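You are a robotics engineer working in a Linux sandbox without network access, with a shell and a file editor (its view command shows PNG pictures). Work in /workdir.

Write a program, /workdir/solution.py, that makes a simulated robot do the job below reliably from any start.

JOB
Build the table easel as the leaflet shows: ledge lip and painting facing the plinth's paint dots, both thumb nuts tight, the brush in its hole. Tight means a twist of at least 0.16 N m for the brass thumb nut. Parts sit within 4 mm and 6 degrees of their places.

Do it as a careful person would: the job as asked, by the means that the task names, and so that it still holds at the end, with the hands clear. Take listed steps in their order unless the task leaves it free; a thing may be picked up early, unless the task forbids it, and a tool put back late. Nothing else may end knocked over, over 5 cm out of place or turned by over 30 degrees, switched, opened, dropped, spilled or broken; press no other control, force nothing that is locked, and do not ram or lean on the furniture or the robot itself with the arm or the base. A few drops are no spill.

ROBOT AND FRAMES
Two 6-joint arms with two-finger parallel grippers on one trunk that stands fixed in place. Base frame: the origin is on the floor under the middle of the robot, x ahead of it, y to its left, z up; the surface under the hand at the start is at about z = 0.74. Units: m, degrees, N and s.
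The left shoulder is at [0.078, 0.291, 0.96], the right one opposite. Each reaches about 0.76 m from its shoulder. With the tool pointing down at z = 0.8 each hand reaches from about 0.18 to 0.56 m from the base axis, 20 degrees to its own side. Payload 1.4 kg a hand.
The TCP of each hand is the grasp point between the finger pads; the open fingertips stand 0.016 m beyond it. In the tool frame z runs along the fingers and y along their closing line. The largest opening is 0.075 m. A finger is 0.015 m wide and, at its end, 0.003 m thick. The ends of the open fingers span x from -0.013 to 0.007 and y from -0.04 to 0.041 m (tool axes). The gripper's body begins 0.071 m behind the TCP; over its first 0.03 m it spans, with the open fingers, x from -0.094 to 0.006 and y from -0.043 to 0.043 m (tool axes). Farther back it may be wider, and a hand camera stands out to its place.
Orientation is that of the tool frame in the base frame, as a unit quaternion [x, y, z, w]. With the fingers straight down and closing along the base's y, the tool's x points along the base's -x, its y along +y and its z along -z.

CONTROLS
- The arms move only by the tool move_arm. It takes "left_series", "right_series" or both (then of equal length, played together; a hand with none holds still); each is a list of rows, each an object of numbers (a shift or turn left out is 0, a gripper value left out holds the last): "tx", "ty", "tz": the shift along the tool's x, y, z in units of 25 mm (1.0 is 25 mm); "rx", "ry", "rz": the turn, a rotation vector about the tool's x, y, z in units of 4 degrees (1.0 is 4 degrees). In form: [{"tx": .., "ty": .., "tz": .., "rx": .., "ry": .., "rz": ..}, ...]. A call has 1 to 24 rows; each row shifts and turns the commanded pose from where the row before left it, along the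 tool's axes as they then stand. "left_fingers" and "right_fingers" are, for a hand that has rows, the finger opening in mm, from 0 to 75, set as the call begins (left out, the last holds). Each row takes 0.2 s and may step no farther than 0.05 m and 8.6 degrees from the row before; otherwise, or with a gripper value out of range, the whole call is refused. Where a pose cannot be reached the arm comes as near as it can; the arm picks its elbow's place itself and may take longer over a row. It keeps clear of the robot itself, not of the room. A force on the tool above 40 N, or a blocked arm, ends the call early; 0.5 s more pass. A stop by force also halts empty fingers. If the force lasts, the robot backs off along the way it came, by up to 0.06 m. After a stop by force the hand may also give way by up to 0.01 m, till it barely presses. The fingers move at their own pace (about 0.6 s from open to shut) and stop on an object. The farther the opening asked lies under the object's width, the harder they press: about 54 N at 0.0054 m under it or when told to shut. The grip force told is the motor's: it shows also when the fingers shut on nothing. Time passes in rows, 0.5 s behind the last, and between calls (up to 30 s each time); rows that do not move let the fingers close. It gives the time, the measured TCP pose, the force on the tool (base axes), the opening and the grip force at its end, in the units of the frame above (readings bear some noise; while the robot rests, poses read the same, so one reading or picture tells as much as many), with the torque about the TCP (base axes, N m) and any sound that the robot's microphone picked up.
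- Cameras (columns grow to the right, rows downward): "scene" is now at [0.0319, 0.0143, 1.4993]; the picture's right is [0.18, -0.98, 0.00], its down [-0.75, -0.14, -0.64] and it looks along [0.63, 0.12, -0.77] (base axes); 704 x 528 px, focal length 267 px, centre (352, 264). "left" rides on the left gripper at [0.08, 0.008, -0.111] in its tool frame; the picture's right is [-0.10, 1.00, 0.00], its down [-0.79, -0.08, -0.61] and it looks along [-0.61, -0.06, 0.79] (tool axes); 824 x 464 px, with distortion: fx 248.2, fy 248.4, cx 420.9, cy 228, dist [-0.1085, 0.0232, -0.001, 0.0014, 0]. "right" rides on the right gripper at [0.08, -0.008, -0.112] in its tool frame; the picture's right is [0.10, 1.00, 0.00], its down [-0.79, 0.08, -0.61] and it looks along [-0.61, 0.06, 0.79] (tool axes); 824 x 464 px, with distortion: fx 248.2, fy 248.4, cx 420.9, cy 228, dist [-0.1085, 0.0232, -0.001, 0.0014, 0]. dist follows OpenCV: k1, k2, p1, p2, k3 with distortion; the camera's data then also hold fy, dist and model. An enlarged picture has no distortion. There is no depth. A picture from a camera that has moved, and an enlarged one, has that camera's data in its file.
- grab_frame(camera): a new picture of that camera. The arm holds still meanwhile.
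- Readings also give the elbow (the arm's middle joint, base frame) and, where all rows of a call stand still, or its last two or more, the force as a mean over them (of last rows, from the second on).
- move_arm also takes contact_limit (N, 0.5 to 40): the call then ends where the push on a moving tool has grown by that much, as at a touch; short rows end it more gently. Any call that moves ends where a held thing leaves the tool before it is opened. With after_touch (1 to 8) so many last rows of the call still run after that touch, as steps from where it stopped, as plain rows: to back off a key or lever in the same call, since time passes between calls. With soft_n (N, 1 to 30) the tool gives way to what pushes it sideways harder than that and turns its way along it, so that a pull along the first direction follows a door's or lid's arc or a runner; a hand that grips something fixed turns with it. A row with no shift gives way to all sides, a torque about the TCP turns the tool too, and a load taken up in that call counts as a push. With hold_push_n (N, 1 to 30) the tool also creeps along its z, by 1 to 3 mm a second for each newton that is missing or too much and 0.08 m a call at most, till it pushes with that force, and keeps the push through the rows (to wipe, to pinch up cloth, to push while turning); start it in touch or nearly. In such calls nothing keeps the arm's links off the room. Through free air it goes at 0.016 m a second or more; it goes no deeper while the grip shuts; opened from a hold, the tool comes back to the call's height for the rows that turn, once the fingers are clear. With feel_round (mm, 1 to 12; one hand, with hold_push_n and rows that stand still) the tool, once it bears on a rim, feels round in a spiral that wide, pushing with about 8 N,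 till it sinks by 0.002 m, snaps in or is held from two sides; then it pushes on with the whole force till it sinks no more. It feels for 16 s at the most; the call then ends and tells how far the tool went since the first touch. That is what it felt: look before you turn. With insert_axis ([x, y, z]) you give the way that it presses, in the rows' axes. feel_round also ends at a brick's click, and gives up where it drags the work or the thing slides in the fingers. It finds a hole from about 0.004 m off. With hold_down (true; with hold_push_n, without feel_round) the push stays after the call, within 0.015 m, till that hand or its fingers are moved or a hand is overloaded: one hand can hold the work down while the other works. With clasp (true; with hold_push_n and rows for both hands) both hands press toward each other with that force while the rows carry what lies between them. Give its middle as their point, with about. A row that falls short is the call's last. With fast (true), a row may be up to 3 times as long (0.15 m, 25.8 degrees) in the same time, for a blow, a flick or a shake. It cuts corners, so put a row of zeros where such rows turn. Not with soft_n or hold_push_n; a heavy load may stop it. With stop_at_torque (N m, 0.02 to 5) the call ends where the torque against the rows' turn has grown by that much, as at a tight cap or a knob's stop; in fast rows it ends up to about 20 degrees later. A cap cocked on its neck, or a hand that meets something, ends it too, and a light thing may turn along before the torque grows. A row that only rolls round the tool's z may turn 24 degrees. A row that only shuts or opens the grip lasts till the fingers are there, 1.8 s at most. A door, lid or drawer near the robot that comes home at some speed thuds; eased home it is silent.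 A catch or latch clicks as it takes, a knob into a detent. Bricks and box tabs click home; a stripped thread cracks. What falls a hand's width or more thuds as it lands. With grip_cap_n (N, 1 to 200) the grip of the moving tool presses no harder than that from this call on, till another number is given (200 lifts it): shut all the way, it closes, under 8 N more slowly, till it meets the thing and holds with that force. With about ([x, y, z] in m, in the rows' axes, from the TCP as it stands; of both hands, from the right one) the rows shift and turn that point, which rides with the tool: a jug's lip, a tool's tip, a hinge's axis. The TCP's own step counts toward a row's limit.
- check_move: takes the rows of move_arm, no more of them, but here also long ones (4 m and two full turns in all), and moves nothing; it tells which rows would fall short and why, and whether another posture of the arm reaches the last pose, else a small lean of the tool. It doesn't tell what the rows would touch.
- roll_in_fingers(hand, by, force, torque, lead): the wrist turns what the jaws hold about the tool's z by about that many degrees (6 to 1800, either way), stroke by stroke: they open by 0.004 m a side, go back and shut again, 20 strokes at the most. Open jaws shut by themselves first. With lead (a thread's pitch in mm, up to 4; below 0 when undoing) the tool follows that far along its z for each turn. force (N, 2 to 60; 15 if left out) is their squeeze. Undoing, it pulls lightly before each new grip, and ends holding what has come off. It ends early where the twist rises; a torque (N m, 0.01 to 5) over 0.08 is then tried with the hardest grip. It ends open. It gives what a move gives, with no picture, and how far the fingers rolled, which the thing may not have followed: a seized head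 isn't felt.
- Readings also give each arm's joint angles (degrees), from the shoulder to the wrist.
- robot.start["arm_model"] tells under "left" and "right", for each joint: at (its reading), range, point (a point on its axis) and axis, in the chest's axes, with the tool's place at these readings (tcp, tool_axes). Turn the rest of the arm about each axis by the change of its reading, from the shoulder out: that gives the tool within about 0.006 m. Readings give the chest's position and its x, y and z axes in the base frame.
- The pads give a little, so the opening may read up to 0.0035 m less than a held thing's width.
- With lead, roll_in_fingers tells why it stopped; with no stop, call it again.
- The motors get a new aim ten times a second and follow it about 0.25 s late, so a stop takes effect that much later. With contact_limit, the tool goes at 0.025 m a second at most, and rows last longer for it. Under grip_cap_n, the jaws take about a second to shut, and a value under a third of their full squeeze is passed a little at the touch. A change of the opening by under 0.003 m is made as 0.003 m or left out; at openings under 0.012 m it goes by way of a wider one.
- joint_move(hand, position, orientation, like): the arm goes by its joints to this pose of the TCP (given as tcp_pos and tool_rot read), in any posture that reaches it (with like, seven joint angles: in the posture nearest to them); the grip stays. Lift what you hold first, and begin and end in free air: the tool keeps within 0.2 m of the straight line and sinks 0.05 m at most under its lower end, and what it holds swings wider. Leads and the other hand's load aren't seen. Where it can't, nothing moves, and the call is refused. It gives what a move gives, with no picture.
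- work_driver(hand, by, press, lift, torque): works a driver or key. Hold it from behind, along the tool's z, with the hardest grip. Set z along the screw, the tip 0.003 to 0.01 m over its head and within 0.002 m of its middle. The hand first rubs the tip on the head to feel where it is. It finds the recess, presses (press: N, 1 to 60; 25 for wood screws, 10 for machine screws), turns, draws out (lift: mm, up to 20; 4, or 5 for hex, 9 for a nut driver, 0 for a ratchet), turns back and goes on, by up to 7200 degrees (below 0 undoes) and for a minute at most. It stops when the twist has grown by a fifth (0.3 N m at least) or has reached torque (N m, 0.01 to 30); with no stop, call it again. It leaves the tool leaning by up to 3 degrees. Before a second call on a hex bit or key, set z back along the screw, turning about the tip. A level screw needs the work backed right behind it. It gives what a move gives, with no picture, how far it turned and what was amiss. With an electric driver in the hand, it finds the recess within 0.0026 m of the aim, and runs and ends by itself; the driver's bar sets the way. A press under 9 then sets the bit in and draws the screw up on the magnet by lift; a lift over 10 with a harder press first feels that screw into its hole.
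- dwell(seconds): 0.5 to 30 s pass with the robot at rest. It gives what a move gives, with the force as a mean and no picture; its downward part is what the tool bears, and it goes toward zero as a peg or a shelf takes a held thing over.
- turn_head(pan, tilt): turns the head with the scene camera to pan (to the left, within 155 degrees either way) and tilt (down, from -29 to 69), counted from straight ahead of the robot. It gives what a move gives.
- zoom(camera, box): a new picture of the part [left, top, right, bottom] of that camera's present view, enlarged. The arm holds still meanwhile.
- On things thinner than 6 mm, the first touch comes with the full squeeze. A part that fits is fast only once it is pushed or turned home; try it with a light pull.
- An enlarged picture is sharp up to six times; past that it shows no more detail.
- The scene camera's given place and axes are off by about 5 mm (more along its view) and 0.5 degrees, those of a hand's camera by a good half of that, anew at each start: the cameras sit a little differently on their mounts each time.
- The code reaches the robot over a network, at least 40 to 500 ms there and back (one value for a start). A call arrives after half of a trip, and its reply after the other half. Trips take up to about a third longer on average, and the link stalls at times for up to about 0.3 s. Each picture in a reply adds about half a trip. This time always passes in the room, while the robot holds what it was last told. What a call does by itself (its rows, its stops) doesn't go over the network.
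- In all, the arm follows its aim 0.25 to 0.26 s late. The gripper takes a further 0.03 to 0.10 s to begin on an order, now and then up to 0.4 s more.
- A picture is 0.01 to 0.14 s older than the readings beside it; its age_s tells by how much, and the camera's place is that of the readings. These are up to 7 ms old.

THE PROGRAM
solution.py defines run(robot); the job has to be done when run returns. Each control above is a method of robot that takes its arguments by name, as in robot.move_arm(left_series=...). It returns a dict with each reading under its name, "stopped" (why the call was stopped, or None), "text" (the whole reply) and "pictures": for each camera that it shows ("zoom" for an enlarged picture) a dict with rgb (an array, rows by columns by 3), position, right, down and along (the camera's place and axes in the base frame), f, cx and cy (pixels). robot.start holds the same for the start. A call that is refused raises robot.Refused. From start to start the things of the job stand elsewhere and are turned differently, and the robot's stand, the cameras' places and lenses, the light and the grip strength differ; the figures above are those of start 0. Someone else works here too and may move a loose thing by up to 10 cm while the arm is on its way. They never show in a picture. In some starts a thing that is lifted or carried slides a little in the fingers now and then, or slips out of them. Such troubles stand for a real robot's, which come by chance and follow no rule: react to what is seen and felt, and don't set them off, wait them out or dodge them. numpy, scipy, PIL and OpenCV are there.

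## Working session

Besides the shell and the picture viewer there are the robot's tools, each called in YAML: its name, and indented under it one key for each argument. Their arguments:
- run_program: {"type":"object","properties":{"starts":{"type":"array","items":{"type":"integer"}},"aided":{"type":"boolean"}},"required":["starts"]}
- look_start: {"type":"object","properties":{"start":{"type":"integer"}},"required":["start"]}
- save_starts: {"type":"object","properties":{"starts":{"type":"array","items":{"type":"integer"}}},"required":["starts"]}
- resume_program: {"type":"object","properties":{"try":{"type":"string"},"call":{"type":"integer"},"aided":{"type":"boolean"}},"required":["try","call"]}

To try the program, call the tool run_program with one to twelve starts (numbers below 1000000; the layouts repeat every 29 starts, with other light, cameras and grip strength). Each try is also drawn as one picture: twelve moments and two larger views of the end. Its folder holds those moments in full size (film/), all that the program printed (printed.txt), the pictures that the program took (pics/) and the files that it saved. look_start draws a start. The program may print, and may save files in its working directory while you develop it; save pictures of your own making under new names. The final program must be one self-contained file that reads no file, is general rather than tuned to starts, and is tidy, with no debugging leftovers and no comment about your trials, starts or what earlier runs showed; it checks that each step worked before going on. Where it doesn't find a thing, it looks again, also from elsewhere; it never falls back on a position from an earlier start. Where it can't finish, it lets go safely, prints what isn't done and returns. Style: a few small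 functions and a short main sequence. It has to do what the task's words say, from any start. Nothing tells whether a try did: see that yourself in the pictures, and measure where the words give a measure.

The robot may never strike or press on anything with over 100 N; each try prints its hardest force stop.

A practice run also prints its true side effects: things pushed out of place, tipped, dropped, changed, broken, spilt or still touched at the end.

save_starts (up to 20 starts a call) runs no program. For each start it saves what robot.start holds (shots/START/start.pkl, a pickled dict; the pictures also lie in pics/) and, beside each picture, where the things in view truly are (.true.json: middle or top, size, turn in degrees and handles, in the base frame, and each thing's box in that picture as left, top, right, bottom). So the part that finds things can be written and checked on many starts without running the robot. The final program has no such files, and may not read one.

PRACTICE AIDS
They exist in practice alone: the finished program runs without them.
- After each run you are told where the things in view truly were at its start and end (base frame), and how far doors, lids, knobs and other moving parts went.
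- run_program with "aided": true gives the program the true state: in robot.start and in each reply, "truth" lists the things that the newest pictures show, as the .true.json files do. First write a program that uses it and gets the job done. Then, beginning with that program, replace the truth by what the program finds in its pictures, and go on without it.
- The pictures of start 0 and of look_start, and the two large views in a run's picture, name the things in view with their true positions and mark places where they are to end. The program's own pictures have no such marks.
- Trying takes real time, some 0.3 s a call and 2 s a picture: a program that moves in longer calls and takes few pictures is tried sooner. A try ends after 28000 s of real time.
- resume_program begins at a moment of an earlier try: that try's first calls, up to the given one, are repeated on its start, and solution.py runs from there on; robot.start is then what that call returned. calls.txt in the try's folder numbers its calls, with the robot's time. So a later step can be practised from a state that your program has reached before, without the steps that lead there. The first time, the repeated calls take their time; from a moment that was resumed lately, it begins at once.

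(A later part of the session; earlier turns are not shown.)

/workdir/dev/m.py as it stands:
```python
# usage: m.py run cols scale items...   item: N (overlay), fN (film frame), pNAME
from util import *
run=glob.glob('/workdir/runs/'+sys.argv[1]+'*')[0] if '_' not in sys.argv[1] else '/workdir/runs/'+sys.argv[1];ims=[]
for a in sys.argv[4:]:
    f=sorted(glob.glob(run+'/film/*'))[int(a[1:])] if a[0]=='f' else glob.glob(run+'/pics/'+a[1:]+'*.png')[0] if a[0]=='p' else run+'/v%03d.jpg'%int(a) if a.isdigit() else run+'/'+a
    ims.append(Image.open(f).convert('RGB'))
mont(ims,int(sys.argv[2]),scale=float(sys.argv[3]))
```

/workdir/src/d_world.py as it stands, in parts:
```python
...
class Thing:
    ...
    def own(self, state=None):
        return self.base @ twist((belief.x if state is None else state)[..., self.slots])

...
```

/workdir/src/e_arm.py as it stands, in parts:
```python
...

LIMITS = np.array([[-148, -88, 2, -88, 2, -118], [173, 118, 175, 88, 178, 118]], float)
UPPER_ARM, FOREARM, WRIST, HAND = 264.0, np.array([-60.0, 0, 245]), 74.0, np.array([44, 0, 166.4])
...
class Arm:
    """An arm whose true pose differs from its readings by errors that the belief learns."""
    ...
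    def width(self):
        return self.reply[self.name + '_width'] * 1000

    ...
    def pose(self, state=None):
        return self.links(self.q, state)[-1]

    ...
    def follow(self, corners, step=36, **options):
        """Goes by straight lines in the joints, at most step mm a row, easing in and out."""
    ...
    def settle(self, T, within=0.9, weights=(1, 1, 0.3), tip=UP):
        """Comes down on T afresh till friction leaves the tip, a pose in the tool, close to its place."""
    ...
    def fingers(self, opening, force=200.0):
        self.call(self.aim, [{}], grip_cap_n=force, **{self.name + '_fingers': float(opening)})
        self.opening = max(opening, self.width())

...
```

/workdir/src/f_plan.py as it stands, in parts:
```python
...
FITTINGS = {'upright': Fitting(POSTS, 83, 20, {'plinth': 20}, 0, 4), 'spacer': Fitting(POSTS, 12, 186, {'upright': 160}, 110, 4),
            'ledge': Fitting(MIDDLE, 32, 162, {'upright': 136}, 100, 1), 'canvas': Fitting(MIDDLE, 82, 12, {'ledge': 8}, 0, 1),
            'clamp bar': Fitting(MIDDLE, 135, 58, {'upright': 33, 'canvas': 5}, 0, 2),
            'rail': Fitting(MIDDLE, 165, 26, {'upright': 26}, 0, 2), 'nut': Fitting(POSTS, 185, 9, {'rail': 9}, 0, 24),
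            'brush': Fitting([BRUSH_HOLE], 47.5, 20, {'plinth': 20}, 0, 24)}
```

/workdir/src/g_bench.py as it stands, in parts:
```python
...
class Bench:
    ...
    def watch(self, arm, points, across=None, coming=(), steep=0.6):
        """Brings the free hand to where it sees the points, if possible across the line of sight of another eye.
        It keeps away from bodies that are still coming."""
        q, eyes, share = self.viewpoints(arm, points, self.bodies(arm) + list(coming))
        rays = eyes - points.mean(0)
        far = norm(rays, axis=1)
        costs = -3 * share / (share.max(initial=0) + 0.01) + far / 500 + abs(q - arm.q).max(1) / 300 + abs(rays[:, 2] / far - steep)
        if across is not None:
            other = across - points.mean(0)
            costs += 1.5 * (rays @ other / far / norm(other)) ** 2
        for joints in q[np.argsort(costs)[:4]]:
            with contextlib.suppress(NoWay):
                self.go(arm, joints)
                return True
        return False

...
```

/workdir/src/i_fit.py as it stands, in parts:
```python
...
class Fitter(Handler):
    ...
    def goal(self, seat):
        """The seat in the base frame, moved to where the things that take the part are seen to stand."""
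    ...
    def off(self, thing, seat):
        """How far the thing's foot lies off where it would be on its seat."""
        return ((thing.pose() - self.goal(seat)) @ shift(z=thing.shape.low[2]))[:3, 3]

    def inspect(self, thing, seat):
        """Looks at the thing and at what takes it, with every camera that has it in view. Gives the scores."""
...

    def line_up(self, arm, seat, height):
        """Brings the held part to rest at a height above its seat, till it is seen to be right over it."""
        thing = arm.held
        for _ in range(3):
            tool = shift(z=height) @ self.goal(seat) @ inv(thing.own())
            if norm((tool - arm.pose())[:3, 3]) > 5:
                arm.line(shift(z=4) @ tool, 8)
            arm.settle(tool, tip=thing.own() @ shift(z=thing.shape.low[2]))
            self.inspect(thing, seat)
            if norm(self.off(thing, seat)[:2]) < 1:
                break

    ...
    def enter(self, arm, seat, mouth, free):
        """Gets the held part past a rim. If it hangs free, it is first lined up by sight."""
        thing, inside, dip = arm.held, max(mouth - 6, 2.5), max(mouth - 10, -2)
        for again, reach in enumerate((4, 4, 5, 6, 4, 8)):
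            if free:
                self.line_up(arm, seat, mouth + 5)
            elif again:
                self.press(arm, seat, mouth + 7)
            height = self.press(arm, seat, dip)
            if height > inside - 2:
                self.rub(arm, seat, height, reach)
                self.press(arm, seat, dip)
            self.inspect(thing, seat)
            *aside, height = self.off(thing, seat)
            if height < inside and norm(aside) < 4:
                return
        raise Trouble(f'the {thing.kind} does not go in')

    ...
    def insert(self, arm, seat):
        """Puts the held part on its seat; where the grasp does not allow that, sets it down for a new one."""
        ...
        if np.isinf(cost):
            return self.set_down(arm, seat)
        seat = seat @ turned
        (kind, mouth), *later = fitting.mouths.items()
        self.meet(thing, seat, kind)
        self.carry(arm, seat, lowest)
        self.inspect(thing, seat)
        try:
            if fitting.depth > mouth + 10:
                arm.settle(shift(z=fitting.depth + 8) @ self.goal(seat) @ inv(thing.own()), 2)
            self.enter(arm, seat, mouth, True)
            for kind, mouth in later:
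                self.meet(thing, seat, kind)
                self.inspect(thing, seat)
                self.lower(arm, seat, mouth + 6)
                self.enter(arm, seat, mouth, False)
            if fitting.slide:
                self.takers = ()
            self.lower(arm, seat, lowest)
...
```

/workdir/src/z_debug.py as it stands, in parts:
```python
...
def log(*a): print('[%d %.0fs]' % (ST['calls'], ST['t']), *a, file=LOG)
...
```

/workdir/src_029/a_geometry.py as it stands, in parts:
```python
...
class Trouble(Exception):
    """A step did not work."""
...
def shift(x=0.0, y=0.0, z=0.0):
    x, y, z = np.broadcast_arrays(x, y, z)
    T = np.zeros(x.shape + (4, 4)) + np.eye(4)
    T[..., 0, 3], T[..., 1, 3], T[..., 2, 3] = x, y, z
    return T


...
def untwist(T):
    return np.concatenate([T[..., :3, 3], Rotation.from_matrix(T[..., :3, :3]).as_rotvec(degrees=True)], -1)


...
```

View /workdir/runs/042_start55/film.png

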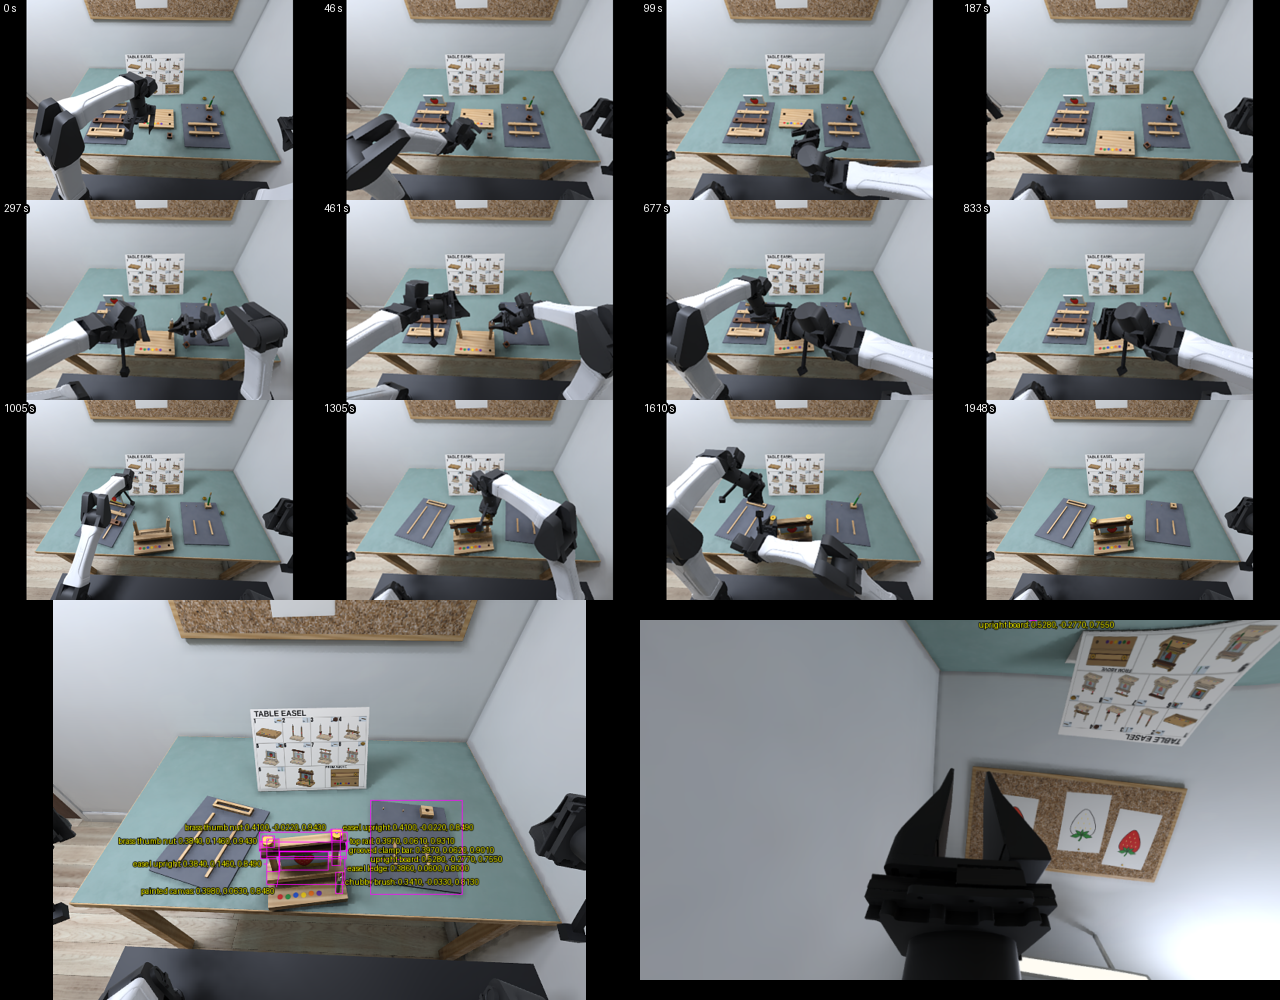

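```bash
cd /workdir; awk -F'[][ ]' '{ if ($2>291 && $2<400) print }' runs/042_start55/log.txt | cut -c1-170 | grep -v "obs upright" | head -130
```

```text
[296 508s]   obs spacer left v117 OK 0.75 [0.4 3.2 3.0 -0.4 -0.4 -4.0] -> [344.0 -132.0 752.7]
[298 511s]   obs spacer left v118 OK 0.72 [2.9 2.4 0.3 0.3 -0.4 -1.6] -> [344.5 -131.6 753.0]
[298 511s]   search spacer left v118 0.65 [344.5 -131.6 753.0 -0.3 -0.5 32.4]
[300 516s]   settle 1 [1.0 0.1 1.7] [-0.2 0.0 -0.2] droop [0.4 -0.2 -0.6 0.1 0.1 -0.0]
[305 523s]   obs spacer left v119 OK 0.71 [-1.7 -0.3 -5.2 2.0 -6.0 0.3] -> [344.1 -134.5 782.8]
[305 523s] PICKED spacer left w 29.4 [0.8 -0.0 11.7]
[306 523s]   obs plinth scene v120 FAIL 0.00 [0.0 -0.0 0.0 0.0 -0.0 -0.0] -> [355.7 46.7 766.0]
[309 534s]   obs plinth scene v121 OK 0.88 [0.0 0.7 -0.1 -0.0 0.0 0.0] -> [355.7 47.4 766.0]
[311 539s]   obs spacer left v122 OK 0.71 [-1.2 0.6 -2.8 -1.6 0.2 -0.6] -> [381.1 133.5 975.6]
[312 544s]   watch right True [152.9 6.5 1054.3]
[315 544s]   obs spacer left v123 OK 0.74 [0.0 0.3 -1.2 -0.1 0.4 0.1] -> [381.7 134.9 975.2]
[315 544s]   obs spacer right v124 FAIL 0.24 [-0.3 1.1 -1.4 0.7 -0.1 -0.3] -> [381.7 134.9 975.2]
[315 544s]   obs spacer scene v125 FAIL 0.41 [1.4 -0.6 2.8 -0.1 -0.1 0.3] -> [381.7 134.9 975.2]
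[315 544s]   obs spacer left v123 OK 0.77 [-0.0 0.4 -1.7 -0.1 0.7 0.6] -> [381.7 135.3 973.6]
[315 544s]   obs spacer right v124 FAIL 0.26 [-0.2 1.1 0.1 1.0 0.1 -0.2] -> [381.7 135.3 973.6]
[315 544s]   obs spacer scene v125 FAIL 0.40 [1.5 -1.0 4.3 -0.1 0.5 0.3] -> [381.7 135.3 973.6]
[315 544s]   inspect spacer 1 [2.9 6.1 195.6] [-0.2 -1.4 0.2]
[316 547s]   settle 1 [1.0 0.7 0.4] [0.1 0.4 -0.0] droop [-0.1 -1.2 0.4 0.2 0.1 -0.0]
[318 551s]   settle 1 [5.9 -6.3 10.0] [1.5 2.5 0.6] droop [-0.1 -1.2 0.4 0.2 0.1 -0.0]
[320 551s]   obs spacer left v126 OK 0.72 [0.1 -0.0 -0.4 -0.2 0.2 0.1] -> [385.2 121.9 952.8]
[320 551s]   obs spacer right v127 FAIL 0.40 [1.1 -2.9 7.4 -0.5 -0.2 -0.1] -> [385.2 121.9 952.8]
[320 551s]   obs spacer left v126 OK 0.90 [-0.3 -6.1 13.6 -13.0 -0.5 -0.7] -> [384.8 116.0 965.7]
[320 551s]   obs spacer right v127 OK 0.97 [-0.6 -1.3 -2.0 0.0 -0.6 0.2] -> [384.7 115.8 964.4]
[320 551s]   inspect spacer 2 [6.6 -18.1 186.8] [2.2 -15.4 -0.5]
[326 564s]   settle 5 [-0.4 -1.6 -0.1] [-0.1 0.4 0.1] droop [-2.0 6.2 -0.8 1.5 0.3 0.3]
[328 564s]   obs spacer left v128 OK 0.83 [0.1 -0.3 0.6 -1.0 0.0 0.0] -> [377.9 129.1 943.0]
[328 564s]   obs spacer right v129 FAIL 0.47 [-0.1 0.9 0.4 -0.1 -0.2 -0.1] -> [377.9 129.1 943.0]
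[328 564s]   obs spacer left v128 OK 0.84 [0.1 -0.5 0.8 -0.8 0.1 -0.1] -> [378.0 128.6 943.8]
[328 564s]   obs spacer right v129 FAIL 0.48 [-0.4 1.0 -0.4 0.1 -0.3 -0.4] -> [378.0 128.6 943.8]
[328 564s]   inspect spacer 1 [-1.0 -2.6 165.8] [-0.1 -1.7 -0.2]
[333 575s]   settle 5 [-0.0 -1.9 -1.3] [-0.0 0.7 0.0] droop [-2.6 6.2 -2.4 1.5 0.8 0.6]
[335 575s]   obs spacer left v130 OK 0.83 [0.0 -0.0 -0.0 0.0 0.0 0.0] -> [378.8 128.8 941.7]
[335 575s]   obs spacer right v131 FAIL 0.49 [-0.4 0.5 -0.6 -0.0 -0.3 -0.2] -> [378.8 128.8 941.7]
[335 575s]   obs spacer left v130 OK 0.82 [0.0 0.0 -0.0 -0.0 0.1 0.0] -> [378.8 128.9 941.7]
[335 575s]   obs spacer right v131 FAIL 0.47 [-0.4 0.5 -0.6 0.0 -0.3 -0.2] -> [378.8 128.9 941.7]
[335 575s]   inspect spacer 1 [-0.9 -2.4 163.7] [-0.1 -0.7 -0.0]
[336 578s]   press [150] {} -> [2.0 -4.9 158.6] [0.6 -1.5 -0.2] [2.7, -1.7, 8.1]
[337 584s]   rub [158.6 4.0] -> [-0.7 -3.4 159.3] [-0.2 -0.8 -0.1] [3.8, -3.0, 2.7]
[338 586s]   press [150] {} -> [2.0 -5.0 158.7] [0.4 -1.4 -0.0] [0.9, -2.3, 7.0]
[340 586s]   obs spacer left v132 OK 0.91 [0.0 -0.0 -0.0 0.1 0.1 0.0] -> [381.7 126.3 936.8]
[340 586s]   obs spacer right v133 OK 0.50 [-0.3 0.3 -0.8 0.2 -0.4 -0.5] -> [381.7 126.6 936.0]
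[340 586s]   inspect spacer 2 [0.9 -4.8 158.0] [0.5 -1.2 -0.1]
[346 598s]   settle 5 [-0.3 -1.6 0.4] [-0.0 0.7 -0.0] droop [-2.2 6.2 -4.7 1.5 0.8 0.5]
[348 598s]   obs spacer left v134 OK 0.90 [0.0 -0.2 0.4 -0.1 0.0 -0.1] -> [380.6 129.5 943.5]
[348 598s]   obs spacer right v135 OK 0.52 [-0.2 -0.4 -0.7 0.2 -0.2 -0.2] -> [380.5 129.4 943.2]
[348 598s]   inspect spacer 2 [-0.1 -1.9 165.2] [-0.0 -0.7 -0.0]
[353 610s]   settle 5 [-0.2 -1.3 -0.8] [-0.0 0.5 0.0] droop [-2.2 6.2 -1.9 1.5 0.5 0.5]
[355 610s]   obs spacer left v136 OK 0.84 [-0.0 -0.2 0.4 -0.1 0.0 0.1] -> [380.3 129.8 942.3]
[355 610s]   obs spacer right v137 FAIL 0.45 [-0.1 -0.5 -0.6 0.2 -0.1 -0.1] -> [380.3 129.8 942.3]
[355 610s]   obs spacer left v136 OK 0.82 [-0.0 -0.4 0.8 -0.1 0.1 0.1] -> [380.3 129.5 943.0]
[355 610s]   obs spacer right v137 FAIL 0.45 [-0.0 -0.0 -1.3 0.4 -0.1 -0.2] -> [380.3 129.5 943.0]
[355 610s]   inspect spacer 1 [-1.4 -2.3 165.0] [-0.1 -0.6 0.0]
[360 621s]   settle 5 [-0.5 -1.9 0.1] [-0.1 0.6 0.1] droop [-2.6 6.2 -4.4 1.5 0.8 0.5]
[362 621s]   obs spacer left v138 OK 0.84 [0.1 0.1 -0.2 0.1 0.0 -0.0] -> [381.6 129.8 943.7]
[362 621s]   obs spacer right v139 FAIL 0.50 [-0.2 -0.6 -1.9 0.4 -0.0 -0.2] -> [381.6 129.8 943.7]
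[362 621s]   obs spacer left v138 OK 0.83 [0.1 0.1 -0.2 0.1 0.0 -0.0] -> [381.6 129.9 943.5]
[362 621s]   obs spacer right v139 FAIL 0.50 [-0.1 -0.6 -1.8 0.3 -0.1 -0.2] -> [381.6 129.9 943.5]
[362 621s]   inspect spacer 1 [-1.2 -9.2 165.5] [-0.0 -0.6 -0.0]
[363 624s]   press [150] {} -> [2.6 -10.0 159.2] [0.9 -2.6 -0.2] [1.8, -3.5, 7.2]
[364 629s]   rub [159.2 4.0] -> [-1.2 -6.3 159.7] [-0.5 -1.4 -0.3] [2.3, -3.4, 3.2]
[365 631s]   press [150] {} -> [2.3 -9.1 159.2] [0.7 -2.7 -0.2] [0.6, -2.7, 7.0]
[367 631s]   obs spacer left v140 OK 0.85 [0.0 0.0 -0.1 0.2 0.0 0.1] -> [385.1 130.2 937.5]
[367 631s]   obs spacer right v141 OK 0.50 [-0.4 -1.1 -2.1 0.5 0.0 -0.2] -> [384.8 130.1 936.6]
[367 631s]   inspect spacer 2 [0.5 -8.9 158.6] [0.8 -2.4 -0.2]
[373 644s]   settle 5 [0.1 -2.5 0.9] [0.2 0.8 -0.2] droop [-1.7 6.2 -3.5 1.5 0.2 0.5]
[375 644s]   obs spacer left v142 OK 0.88 [0.1 -0.1 0.5 -0.4 0.3 0.0] -> [384.4 135.9 944.2]
[375 644s]   obs spacer right v143 OK 0.51 [-0.2 -1.0 -2.1 0.0 0.1 0.0] -> [384.2 135.8 943.4]
[375 644s]   inspect spacer 2 [-0.1 -7.0 165.4] [0.1 -0.8 0.1]
[381 656s]   settle 5 [0.0 -2.8 2.0] [0.2 0.6 0.3] droop [-2.1 6.2 -4.5 1.5 0.3 0.5]
[384 656s]   obs spacer left v144 OK 0.87 [0.1 -0.1 0.4 -0.1 0.1 -0.1] -> [384.6 139.8 945.3]
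[384 656s]   obs spacer right v145 FAIL 0.49 [-0.1 -0.9 -1.5 0.2 0.1 -0.2] -> [384.6 139.8 945.3]
[384 656s]   obs spacer scene v146 OK 0.89 [-0.2 -1.4 0.2 0.4 -0.3 -0.3] -> [384.3 138.9 945.5]
[384 656s]   inspect spacer 2 [0.5 -3.3 167.5] [0.2 -0.6 -0.4]
[389 668s]   settle 5 [0.0 -2.7 0.7] [0.1 0.5 0.2] droop [-2.5 6.2 -6.3 1.5 0.7 0.6]
[392 668s]   obs spacer left v147 OK 0.85 [0.1 0.1 0.1 -0.2 0.1 0.1] -> [383.7 139.0 943.8]
[392 668s]   obs spacer right v148 OK 0.53 [0.4 -0.6 -1.3 0.1 0.1 -0.1] -> [383.7 139.0 943.5]
[392 668s]   obs spacer scene v149 OK 0.96 [0.4 -0.3 0.4 0.2 -0.1 -0.0] -> [383.8 138.9 943.7]
[392 668s]   inspect spacer 3 [-0.2 -6.8 165.7] [-0.0 -0.5 -0.2]
[393 671s]   press [150] {} -> [1.9 -8.0 158.3] [0.7 -1.7 0.0] [1.1, -2.3, 6.1]
[394 676s]   rub [158.3 5.0] -> [0.0 -6.2 159.2] [0.1 -1.0 -0.2] [2.9, -0.3, 3.5]
[395 678s]   press [150] {} -> [1.9 -8.5 158.4] [0.5 -1.7 -0.1] [0.9, -2.0, 7.9]
[397 678s]   obs spacer left v150 OK 0.93 [0.0 0.1 -0.1 -0.2 0.1 0.0] -> [385.7 137.3 936.1]
[397 678s]   obs spacer right v151 FAIL 0.49 [0.2 -0.9 -0.4 0.1 0.1 -0.0] -> [385.7 137.3 936.1]
[397 678s]   obs spacer left v150 OK 0.93 [0.0 0.1 -0.2 -0.2 0.3 0.0] -> [385.7 137.4 935.9]
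[397 678s]   obs spacer right v151 FAIL 0.49 [0.1 -1.1 -0.2 0.1 -0.0 -0.2] -> [385.7 137.4 935.9]
[397 678s]   inspect spacer 1 [0.8 -7.3 157.9] [0.3 -2.0 -0.2]
```

```bash
cd /workdir/dev; python3 m.py 042_start55 3 0.6 123 124 126 127 128 129 143 145 146
```

```text
(no output)
```

View /tmp/m.png

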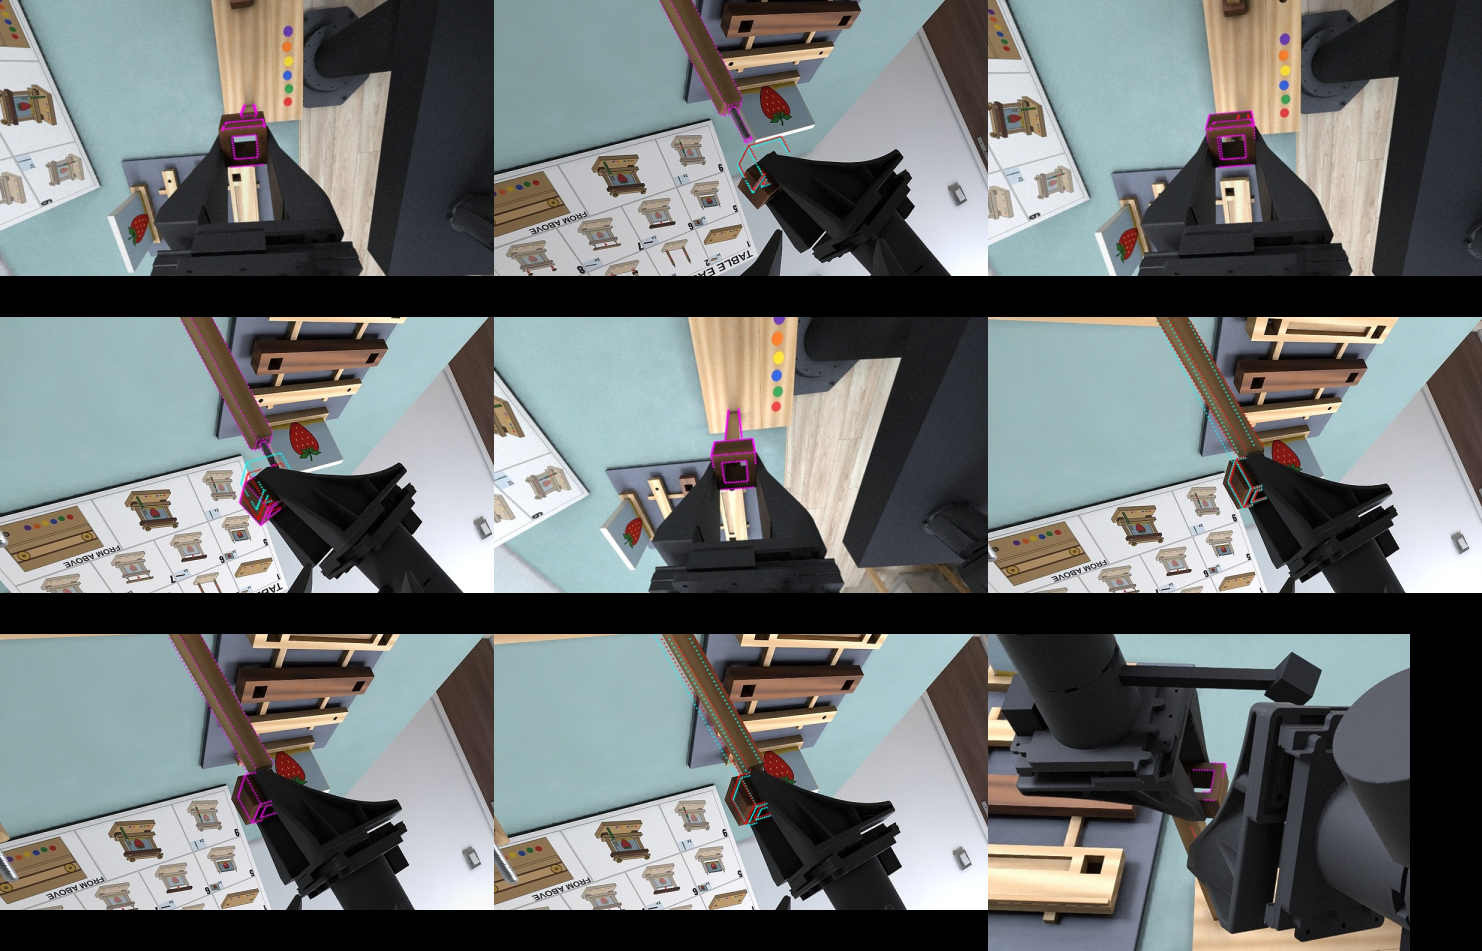

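```bash
cd /workdir; for d in runs/03[2-9]_* runs/04*_*; do f=$d/log.txt; [ -f $f ] || continue; grep -n "TROUBLE.*\(slipped\|held thing left\)" $f | while IFS=: read n rest; do part=$(head -n $n $f | grep "choose" | tail -1 | awk '{print $4, $5}'); step=$(head -n $n $f | grep STEP | tail -1 | cut -d' ' -f3-6); echo "$d | $(echo $rest | cut -c1-14) | $part | $step | $(echo $rest | grep -o "\[[^[]*\]$" | cut -c1-70) | $(head -1 $d/printed.txt | cut -c1-50)"; done; done
```

```text
runs/033_start30 | [755 1262s] TR | nut [660.9 | STEP 13 fasten [2] | ['go', 'follow', '_t', 'trace', 'send', 'call'] | The easel is built.
runs/039_start88 | [327 599s] TRO | canvas [576.9 | STEP 9 fit ['canvas'] | ['line', 'follow', '_t', 'trace', 'send', 'call'] | The easel is built.
runs/039_start89 | [430 668s] TRO | nut [523.4 | STEP 12 fasten [1] | ['line', 'follow', '_t', 'trace', 'send', 'call'] | The easel is built.
runs/039_start94 | [302 512s] TRO | canvas [635.1 | STEP 9 fit ['canvas'] | ['line', 'follow', '_t', 'trace', 'send', 'call'] | The easel is built.
runs/040_start21 | [362 719s] TRO | canvas [580.7 | STEP 9 fit ['canvas'] | ['line', 'follow', '_t', 'trace', 'send', 'call'] | The easel is built.
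runs/040_start25 | [334 608s] TRO | canvas [578.4 | STEP 9 fit ['canvas'] | ['line', 'follow', '_t', 'trace', 'send', 'call'] | The easel is built.
runs/040_start26 | [91 172s] TROU | spacer [404.0 | STEP 3 g [] | ['travel', 'follow', '_t', 'trace', 'send', 'call'] | Stopped: the nut was not gripped. Not done: second
runs/040_start28 | [310 666s] TRO | canvas [575.0 | STEP 9 fit ['canvas'] | ['line', 'follow', '_t', 'trace', 'send', 'call'] | The easel is built.
runs/040_start28 | [352 746s] TRO | clamp bar | STEP 10 fit ['clamp | ['line', 'follow', '_t', 'trace', 'send', 'call'] | The easel is built.
runs/042_start124 | [299 537s] TRO | canvas [574.6 | STEP 9 fit ['canvas'] | ['line', 'follow', '_t', 'trace', 'send', 'call'] | The easel is built.
runs/042_start47 | [375 608s] TRO | clamp bar | STEP 10 fit ['clamp | ['line', 'follow', '_t', 'trace', 'send', 'call'] | The easel is built.
runs/042_start49 | [248 409s] TRO | ledge [272.9 | STEP 8 fit ['ledge'] | ['line', 'follow', '_t', 'trace', 'send', 'call'] | The easel is built.
```

```bash
cd /workdir; for r in 033_start30:755 039_start89:430 040_start26:91 040_start28:352 042_start47:375 042_start49:248; do d=${r%:*}; c=${r#*:}; echo "== $d"; awk -F'[][ ]' -v c=$c '{ if ($2>=c-6 && $2<=c+14) print }' runs/$d/log.txt | grep -v "obs plinth" | cut -c1-150 | head -14; done; grep -l "canvas was not found\|canvas slipped" runs/03*/log.txt runs/03*/printed.txt
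```

```text
== 033_start30
[750 1254s]   settle 3 [0.3 -0.2 1.0] [-0.2 -0.2 -0.1] droop [-2.0 -2.4 -1.6 0.1 0.1 -0.4]
[753 1257s]   obs nut right v280 OK 0.90 [1.6 0.4 -0.9 0.6 -0.5 -0.1] -> [656.2 -327.8 777.3]
[753 1257s] PICKED nut right w 26.9 [-4.7 0.9 11.7]
[755 1262s]    REPLY move_arm stopped in row 7 (right hand): the held thing left the tool; the commanded pose is now the {} [('right', [13.3, 57.4, 0.
[755 1262s] TROUBLE the right arm stopped in row 7 (right hand): the held thing left the tool; the commanded pose is now the measured one ['go', 'foll
[758 1264s]   search nut right v282 0.80 [649.2 -157.4 748.9 0.8 -0.3 17.2]
[758 1264s]   choose nut [649.2 -157.4 748.9] 85.0 0.7 right tilt 35 skew 0
[761 1270s]   obs nut right v283 OK 0.75 [-1.8 -1.2 0.6 -1.2 0.1 -0.1] -> [648.0 -157.9 749.2]
[763 1272s]   obs nut right v284 OK 0.79 [-1.8 1.9 0.9 -0.1 -0.2 0.0] -> [646.7 -157.3 749.8]
[766 1278s]   settle 2 [1.1 -0.8 0.4] [0.5 -0.5 -0.0] droop [0.1 -0.6 -1.4 0.0 0.0 -0.2]
[769 1281s]   obs nut right v285 OK 0.90 [-0.5 0.9 -1.8 0.1 0.2 -0.1] -> [641.8 -159.0 773.7]
[769 1281s] PICKED nut right w 26.9 [-4.6 -3.1 10.2]
== 039_start89
[425 658s]   obs nut right v190 OK 0.58 [0.5 -3.5 -2.8 -0.3 0.4 0.0] -> [524.2 -197.5 763.8]
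[425 658s]   search nut right v190 0.65 [524.2 -197.5 763.8 0.9 -3.8 -35.1]
[427 661s]   obs nut right v191 OK 0.67 [-0.1 -0.5 -2.3 0.3 1.2 -0.0] -> [524.8 -197.7 762.7]
[427 661s]   search nut right v191 0.65 [524.8 -197.7 762.7 0.9 -3.5 -35.1]
[428 664s]   settle 0 [0.7 -0.2 0.8] [-0.1 -0.3 -0.1] droop [1.3 -0.5 -0.8 0.0 0.0 0.0]
[430 668s]    REPLY move_arm stopped in row 8 (right hand): the held thing left the tool; the commanded pose is now the {} [('right', [12.2, 46.8, 0.0
[430 668s] TROUBLE the right arm stopped in row 8 (right hand): the held thing left the tool; the commanded pose is now the measured one ['line', 'fol
[433 670s]   search nut right v192 0.81 [521.8 -192.3 762.6 20.9 -50.6 -103.2]
[434 670s]   search nut right v193 0.88 [522.2 -192.4 762.2 1.2 -56.1 -71.8]
[434 670s]   choose nut [522.2 -192.4 762.2] 85.0 1.6 left tilt 0 skew 0
[434 670s]   choose nut [522.2 -192.4 762.2] -85.0 0.3 right tilt 21 skew 0
[434 670s]   choose nut [765.9 -214.8 748.1] 85.0 inf left tilt 70 skew 0
[434 670s]   choose nut [765.9 -214.8 748.1] -85.0 inf left tilt 70 skew 0
[434 670s]   choose nut [522.2 -192.4 762.2] -85.0 0.3 right tilt 21 skew 0
== 040_start26
[86 158s]   settle 1 [0.5 -0.2 -1.5] [0.1 0.0 0.1] droop [1.0 1.0 1.1 0.1 -0.0 0.1]
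[89 161s]   obs spacer left v42 OK 0.78 [1.9 0.1 -0.6 0.1 -0.2 -0.1] -> [404.5 -36.1 787.5]
[89 161s] PICKED spacer left w 29.2 [-0.5 -0.1 7.5]
[91 172s]    REPLY move_arm stopped in row 19 (left hand): the held thing left the tool; the commanded pose is now the {} [('left', [-45.9, 29.1, 0.0,
[91 172s] TROUBLE the left arm stopped in row 19 (left hand): the held thing left the tool; the commanded pose is now the measured one ['travel', 'fol
[104 198s] PLINTH [351.9 43.7 766.0 0.0 0.0 0.4]
[104 198s] STEP 4 fit ['upright'] cpu 40
[104 198s]   choose upright [423.6 -257.6 764.0] 85.0 0.8 right tilt 65 skew 0
[104 198s]   choose upright [423.6 -257.6 764.0] -85.0 0.8 right tilt 65 skew 0
[104 198s]   choose upright [483.5 -256.9 763.9] 85.0 1.9 right tilt 80 skew 0
[104 198s]   choose upright [483.5 -256.9 763.9] -85.0 1.9 right tilt 85 skew 0
[104 198s]   choose upright [423.6 -257.6 764.0] 85.0 0.8 right tilt 65 skew 0
== 040_start28
[346 734s]   obs clamp bar left v137 OK 0.87 [-1.0 -0.3 -1.5 0.3 0.0 0.4] -> [427.9 301.3 763.6]
[348 737s]   obs clamp bar left v138 OK 0.77 [-0.4 -1.8 -0.4 0.2 0.0 -0.3] -> [427.7 300.9 763.3]
[350 742s]   settle 1 [0.2 -1.4 1.0] [-0.3 0.3 -0.0] droop [1.7 -0.6 2.6 0.2 -0.2 -0.1]
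[352 746s]    REPLY move_arm stopped in row 6 (left hand): the held thing left the tool; the commanded pose is now the  {} [('left', [1.9, 29.2, 0.0, 
[352 746s] TROUBLE the left arm stopped in row 6 (left hand): the held thing left the tool; the commanded pose is now the measured one ['line', 'follo
[355 749s]   search clamp bar left v139 0.78 [429.0 300.5 764.0 -0.2 0.5 -177.9]
[356 749s]   search clamp bar left v140 0.66 [429.0 300.8 763.7 0.2 0.8 -177.9]
[356 749s]   choose clamp bar [429.0 300.8 763.7] 0.0 0.2 left tilt 20 skew 0
[359 755s]   obs clamp bar left v141 OK 0.82 [-0.2 -1.5 0.5 -0.0 0.2 -0.1] -> [428.7 299.5 764.0]
[361 758s]   obs clamp bar left v142 OK 0.80 [0.4 1.8 -0.3 -0.2 0.2 0.2] -> [428.9 300.3 763.9]
[362 760s]   settle 0 [-0.7 1.4 -0.1] [-0.1 0.1 0.1] droop [1.1 0.7 0.6 0.0 0.0 0.0]
[365 765s]   obs clamp bar left v143 OK 0.79 [-0.5 0.5 -0.5 -0.1 0.2 0.0] -> [427.8 300.8 797.8]
[365 765s] PICKED clamp bar left w 31.2 [-0.2 1.6 8.2]
== 042_start47
[370 598s]   obs clamp bar left v147 OK 0.81 [0.4 0.2 -0.3 0.4 -0.2 -0.1] -> [340.5 397.1 764.3]
[373 604s]   settle 2 [0.5 0.2 0.8] [0.5 -0.2 -0.2] droop [3.6 2.1 -1.3 0.1 0.2 0.2]
[375 608s]    REPLY move_arm stopped in row 7 (left hand): the held thing left the tool; the commanded pose is now the  {} [('left', [-11.3, 19.5, 0.0
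[375 608s] TROUBLE the left arm stopped in row 7 (left hand): the held thing left the tool; the commanded pose is now the measured one ['line', 'follo
[378 610s]   search clamp bar left v148 0.72 [341.3 397.1 763.9 0.0 -0.7 178.4]
[379 610s]   search clamp bar left v149 0.69 [341.2 397.3 763.8 0.5 -1.0 178.4]
[379 610s]   choose clamp bar [341.2 397.3 763.8] 0.0 0.3 left tilt 25 skew 0
[382 614s]   obs clamp bar left v150 OK 0.80 [0.2 -1.7 0.4 -0.0 -0.0 -0.2] -> [341.4 395.7 764.0]
[384 616s]   obs clamp bar left v151 OK 0.83 [-0.3 1.1 0.1 0.0 -0.1 0.4] -> [341.4 396.2 764.1]
[385 618s]   settle 0 [-1.3 0.5 -0.9] [-0.3 -0.0 0.0] droop [0.6 0.3 -0.1 0.0 0.0 0.0]
[388 621s]   obs clamp bar left v152 OK 0.75 [0.5 -0.3 0.2 -0.1 -0.2 -0.1] -> [339.6 395.9 798.7]
[388 621s] PICKED clamp bar left w 31.0 [0.2 2.6 6.9]
== 042_start49
[243 402s]   obs ledge left v107 OK 0.92 [-0.6 2.3 4.1 0.1 0.2 0.0] -> [271.9 444.9 764.9]
[245 404s]   obs ledge left v108 OK 0.79 [-0.1 0.6 -0.6 -0.1 0.1 -0.3] -> [271.9 445.2 764.7]
[246 405s]   settle 0 [-1.4 0.1 -0.4] [-0.3 -0.0 0.2] droop [-0.2 -1.9 0.0 0.0 0.0 0.0]
[248 409s]    REPLY move_arm stopped in row 7 (left hand): the held thing left the tool; the commanded pose is now the  {} [('left', [-39.5, 13.3, 0.0
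[248 409s] TROUBLE the left arm stopped in row 7 (left hand): the held thing left the tool; the commanded pose is now the measured one ['line', 'follo
[251 411s]   search ledge left v109 0.86 [272.1 444.7 766.8 0.1 3.6 4.7]
[252 411s]   search ledge left v110 0.84 [272.0 444.8 766.6 0.0 3.9 4.7]
[252 411s]   choose ledge [272.0 444.8 766.6] 0.0 3.3 left tilt 5 skew 0
[255 416s]   obs ledge left v111 OK 0.86 [-0.5 -1.1 0.9 -0.1 2.6 -0.0] -> [271.7 443.8 767.1]
[257 418s]   obs ledge left v112 OK 0.85 [0.6 0.1 -0.6 0.2 0.0 -0.0] -> [271.8 443.8 766.9]
[258 420s]   settle 0 [-0.2 -1.4 -0.4] [0.1 0.2 -0.1] droop [0.2 0.5 -0.1 0.0 0.0 0.0]
[261 423s]   obs ledge left v113 OK 0.75 [0.0 0.2 -0.9 0.1 0.4 -0.2] -> [272.4 444.8 800.3]
[261 423s] PICKED ledge left w 53.6 [-10.6 -30.8 9.8]
```

```bash
cd /workdir; cat dev/build.sh dev/e4.py dev/ed.py; sed -n 1,200p dev/mock.py | cut -c1-220 | head -90
```

```text
#!/bin/bash
cd /workdir/src; cat [a-y]_*.py z_debug.py ${1:+../dev/$1} > ../solution.py; python3 -m py_compile ../solution.py && wc -l ../solution.py
def run(robot): main(robot)
def sub(f,a,b,n=1):
    f='/workdir/src/'+f;s=open(f).read(); assert a in s,(f,a); open(f,'w').write(s.replace(a,b,n))
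def span(f,a,b,new):
    f='/workdir/src/'+f;s=open(f).read();i=s.index(a);j=s.index(b,i) if b else len(s);open(f,'w').write(s[:i]+new+s[j:])
from p1 import *
import off,traceback
class Mock:
    class Refused(Exception): pass
    def __init__(s,S): s.start=S;s.t=0;s.w={'left':75,'right':75};s.turned=0
    def move_arm(s,**k):
        name='left' if 'left_series' in k else 'right';arm=s.job.arms[name=='right'];T=arm.aim;rows=k[name+'_series'];assert 0<len(rows)<=24
        y0=yaw(T@turn('y',180))
        for r in rows: T=T@twist(np.array([r.get(a,0) for a in ('tx','ty','tz','rx','ry','rz')])*([25]*3+[4]*3))
        s.t+=.2*len(rows)+.9;q=joint_angles(arm.side,T);q=q-LAG*np.tanh((q-arm.q)/2)*0;T=arm.shoulder@T
        f=k.get(name+'_fingers')
        if f==0 and sys._getframe(3).f_code.co_name!='fetch':
            t=min([t for t in s.job.parts if t.known],key=lambda t:t.shape.distance(apply(inv(t.pose()),(T@shift(z=8))[None,:3,3]))[0]);f=GRASPS[t.kind].width
        if f is not None: s.w[name]=f
        if s.w[name]==28 and not arm.held: s.turned+=(y0-yaw(T@turn('y',180))+90)%360-90
        return {'stopped':None,name+'_joint angles':list(np.insert(q,2,0)),name+'_tcp_pos':T[:3,3]/1000,name+'_tool_rot':Rotation.from_matrix(T[:3,:3]).as_quat(),name+'_width':s.w[name]/1000,name+'_grip_force':0,name+'_m
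off.LAG[:]=0;off.STIFFNESS[:]=1e9
class B(Builder):
    def look(s,*a,**k): return None
    def observe(s,*a,**k): return 0.9
    def calibrate(s,a): belief.x[a.slots[9]]=float(os.environ.get('O4',0))
    def locate(s,t):
        if not hasattr(t,'real'): t.real=shift(450,s.plinth.pose()[1,3]-170,750)
        s.out('?'+t.kind);return t.put(t.real,np.zeros(6))
    def survey(s):
        s.park(*s.arms);belief.table_front=[T for k,T in s.W if k=='plinth'][0][0,3]-235
        for k,T in s.W:
            t=next((t for t in [s.plinth,s.room]+s.parts if t.kind==k and not t.known),None) or Thing(k)
            if k!='deck': t.put(T,np.zeros(6));t.real=T
            if t not in s.things and k!='deck': s.things.append(t)
    def out(s,x): s.line+=' '+x
    def pick(s,t,seat=None,d=True):
        c,a,g=s.choose(t,seat);s.out('%s:%s%.1f'%(t.kind[:2],a.name[0].upper(),c));return super().pick(t,seat)
    def set_down(s,a,*b,**k):
        t=a.held;super().set_down(a,*b,**k);t.real=t.pose();s.out('down(%d,%d)'%tuple(t.pose()[:2,3]))
    def fetch(s,t):
        a=[x.aim for x in s.arms];r=off.Arm.line;L=[]
        def ln(self,T,*a,**k): L.append((self.pose()[:3,3],T[:3,3]));return r(self,T,*a,**k)
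        off.Arm.line=ln
        try: super().fetch(t)
        finally:
            off.Arm.line=r
            if len(L)>1: d=L[-2][1]-L[-2][0];t.real=shift(*d[:2]*(1-8/norm(d)))@t.real;s.out('fetch(%d,%d)'%tuple(d[:2]))
    def watch(s,*a,**k):
        r=super().watch(*a,**k)
        if not r: s.out('NOWATCH')
        return r
    def plan_strokes(s,c):
        r=super().plan_strokes(c);s.robot.turned=0;s.out('[%s %d %d]'%(r[0].name[0],r[1],np.ptp(r[2])));return r
    def attempt(s,step,*a,tries=7):
        def st(*a):
            try: return step(*a)
            except Trouble as e: s.out('<%s>'%e);raise
        return super().attempt(st,*a,tries=4)
for n in map(int,sys.argv[1:]):
    S,W=layout(n);belief.__init__();r=Mock(S);t0=time.process_time()
    def mk(robot):
        j=r.job=B(robot);j.W=W;j.line='';return j
    off.Builder=mk
    try: off.run(r)
    except Exception: traceback.print_exc()
    print(n,[T for k,T in W if k=='plinth'][0][:2,3],r.job.line,'| %ds cpu %d'%(r.t,time.process_time()-t0),flush=True)
```

```bash
cd /workdir; cat > /tmp/e1.py <<'EOF'
import sys; sys.path.insert(0,'/workdir/dev'); from ed import *
sub('e_arm.py', "LIMITS = np.array([[-148, -88, 2, -88, 2, -118], [173, 118, 175, 88, 178, 118]], float)",
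    "LIMITS = np.array([[-148, -88, 2, -88, 2, -118], [80, 118, 175, 88, 178, 118]], float)  # the first keeps off the trunk")
sub('i_fit.py', "def line_up(self, arm, seat, height):", "def line_up(self, arm, seat, height, within=1):")
sub('i_fit.py', "arm.settle(tool, tip=thing.own() @ shift(z=thing.shape.low[2]))\n            self.inspect(thing, seat)\n            if norm(self.off(thing, seat)[:2]) < 1:",
    "arm.settle(tool, 0.9 * within, tip=thing.own() @ shift(z=thing.shape.low[2]))\n            self.inspect(thing, seat)\n            if norm(self.off(thing, seat)[:2]) < within:")
sub('i_fit.py', """        thing, inside, dip = arm.held, max(mouth - 6, 2.5), max(mouth - 10, -2)
        for again, reach in enumerate((4, 4, 5, 6, 4, 8)):
            if free:
""", """        thing, inside, dip, depth = arm.held, max(mouth - 6, 2.5), max(mouth - 10, -2), FITTINGS[arm.held.kind].depth
        for again, reach in enumerate((4, 4, 5, 6, 4, 8)):
            if free:
                if depth > mouth + 10 and again % 2 == 0:
                    self.line_up(arm, seat, depth + 9, 2.5)
""")
sub('i_fit.py', """            if fitting.depth > mouth + 10:
                arm.settle(shift(z=fitting.depth + 8) @ self.goal(seat) @ inv(thing.own()), 2)
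""", "")
EOF
python3 /tmp/e1.py
cat >> src/z_debug.py <<'EOF'
_tv = Arm.travel
def _drop(self, corners, step):
    dice = ST.setdefault('dice', np.random.default_rng(int(abs(self.robot.start['left_tcp_pos'][1]) * 1e4) + int(self.robot.start['pictures']['scene']['rgb'].sum()) % 1000))
    done = ST.setdefault('drops', [])
    if 'truth' in self.robot.start and self.held and self.held.kind not in done and dice.random() < DROPS.get(self.held.kind, 0):
        done.append(self.held.kind); path = np.vstack([self.q, corners]); fine = np.vstack([np.linspace(a, b, int(abs(a - b).max()) + 2) for a, b in zip(path, path[1:])])
        n = max(2, int(len(fine) * dice.random())); self.follow(fine[1:n:max(1, n // 12)], step)
        log('DROP', self.held.kind, untwist(self.held.pose())); o = self.opening; self.fingers(min(75, self.width() + 8)); self.robot.dwell(seconds=1)
        if self.held.kind == 'never': self.fingers(0)
        raise Trouble('dropped on purpose')
    return _tv(self, corners, step)
Arm.travel = _drop
DROPS = {'upright': 0.2, 'spacer': 0.25, 'ledge': 0.4, 'clamp bar': 0.45, 'rail': 0.45, 'nut': 0.7, 'brush': 0.6}
EOF
dev/build.sh e4.py; export OMP_NUM_THREADS=1 OPENBLAS_NUM_THREADS=1; cd dev; (python3 mock.py 2 8 26 > /tmp/m1.txt 2>&1 &) ; python3 mock.py 7 13 18 2>&1 | cut -c1-400; sleep 15; cat /tmp/m1.txt | cut -c1-400
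```

```text
1977 ../solution.py
The easel is built.
7 [525.  95.]  sp:L0.0 down(343,566) up:R0.8 up:R0.8 sp:L2.0 sp:R5.2 le:L8.4 ca:Linf down(477,57) ca:L1.8 cl:L0.2 ra:L0.1 nu:R1.5 [l 13 142] nu:Linf br:R5.0 down(376,-235) nu:R1.7 [l 13 165] br:R4.1 | 809s cpu 46
The easel is built.
13 [525.  45.]  up:R0.8 up:R1.2 sp:R3.8 sp:R5.2 le:L2.1 ca:Linf down(487,51) ca:L0.5 cl:L0.2 ra:L0.2 nu:R0.8 [l 13 165] nu:R1.3 [r 13 165] br:R0.4 | 762s cpu 38
The easel is built.
18 [375.  95.]  up:R0.8 up:R4.8 sp:L4.8 sp:L4.2 le:L10.2 ca:L0.2 cl:L0.2 ra:L0.2 nu:R0.5 [l 13 127] nu:L0.5 [l 13 165] br:R0.3 NOWATCH | 700s cpu 42
The easel is built.
2 [425.  95.]  up:R0.8 up:R3.2 sp:L3.9 sp:R5.2 le:L5.1 ca:L0.5 cl:L0.2 ra:L0.1 nu:R0.5 [l 13 142] nu:Linf fetch(-69,0) <the nut was out of reach> ?nut nu:R1.7 [l 13 165] br:R0.3 | 746s cpu 37
The easel is built.
8 [475.  -5.]  up:R0.8 up:R0.8 sp:R1.9 sp:R9.2 le:L2.3 ca:L4.4 cl:L0.2 ra:L0.2 nu:R0.9 [r 13 165] nu:R1.7 [l 13 165] br:R0.3 | 716s cpu 31
The easel is built.
26 [525.  45.]  sp:R0.0 down(545,-182) up:R0.8 up:R1.8 sp:R3.1 sp:R5.2 le:L2.1 ca:Linf down(499,10) ca:L2.6 cl:L0.2 ra:L0.2 nu:R0.6 [r 13 165] nu:Linf br:R5.0 down(570,-206) nu:R1.8 [l 13 165] br:R4.2 | 832s cpu 51
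```

```bash
cd /workdir/dev; export OMP_NUM_THREADS=1 OPENBLAS_NUM_THREADS=1; cat off.py | head -20; sed 's/        if not r: s.out(.NOWATCH.)/        if not r:\n            s.out("NOWATCH"); arm=a[0]; q,e,sh=s.viewpoints(arm,a[1],s.bodies(arm)); print(len(q), arm.name, arm.q.round(), s.other(arm).q.round(), q[np.argsort(-sh)[:8]].round(), np.sort(sh)[-8:])/' mock.py > mock_dbg.py; python3 mock_dbg.py 18 2>&1 | cut -c1-300
```

```text
from util import *
import time
for f in sorted(glob.glob('/workdir/src/[a-y]_*.py')): exec(compile(open(f).read(),f,'exec'))
def campose(p): return pose(np.array(p['position'])*1000,Rotation.from_matrix(np.array([p['right'],p['down'],p['along']]).T))
KIND={'assembly leaflet':'leaflet','easel plinth':'plinth','easel upright':'upright','square spacer':'spacer','easel ledge':'ledge','painted canvas':'canvas','grooved clamp bar':'clamp bar','top rail':'rail','brass thumb nut':'nut','chubby brush':'brush','ledge board':'bar board','upright board':'upright board'}
def truth(ts):
    out=[]
    for t in ts:
        k=KIND.get(t['name'])
        if not k: continue
        c=np.array(t['centre'])*1000;T=shift(*c)@turn('z',t['yaw']+90)
        if k=='plinth': T=T@shift(z=13)
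        if k=='ledge': T=T@shift(11,0,-2)
        if 'board' in k: T[2,3]=740;T=T@(shift(131) if 'bar' in k else shift(120,-60))
        if k=='upright': T=T@turn('x',90)
        out.append((k,T,t))
    return out
def draw(im,view,shape,T,col=(255,0,255),s=1):
    e=shape.edges[showing(shape.edges,T)];e=e[~shape.hides(inv(T)[:3,3],e[:,0],-.3)]
    for x,y in (view.pixels(apply(T,e[:,0]))+.5)*s-.5:
The easel is built.
18 [375.  95.]  up:R0.8 up:R4.8 sp:L4.8 sp:L4.2 le:L10.2 ca:L0.2 cl:L0.2 ra:L0.2 nu:R0.5 [l 13 127] nu:L0.5 [l 13 165] br:R0.3 | 704s cpu 41
```

```bash
cd /workdir; rm dev/mock_dbg.py; python3 - <<'EOF'
import sys; sys.path.insert(0,'/workdir/dev'); from ed import *
sub('g_bench.py', "for joints in q[np.argsort(costs)[:4]]:", "for joints in q[np.argsort(costs)[:8]]:")
EOF
cat > dev/tidy.sh <<'EOF'
#!/bin/bash
cd /workdir/src; cat [a-y]_*.py > ../solution.py; python3 -m py_compile ../solution.py && wc -l ../solution.py
EOF
chmod +x dev/tidy.sh; dev/build.sh e4.py
```

```text
1977 ../solution.py
```

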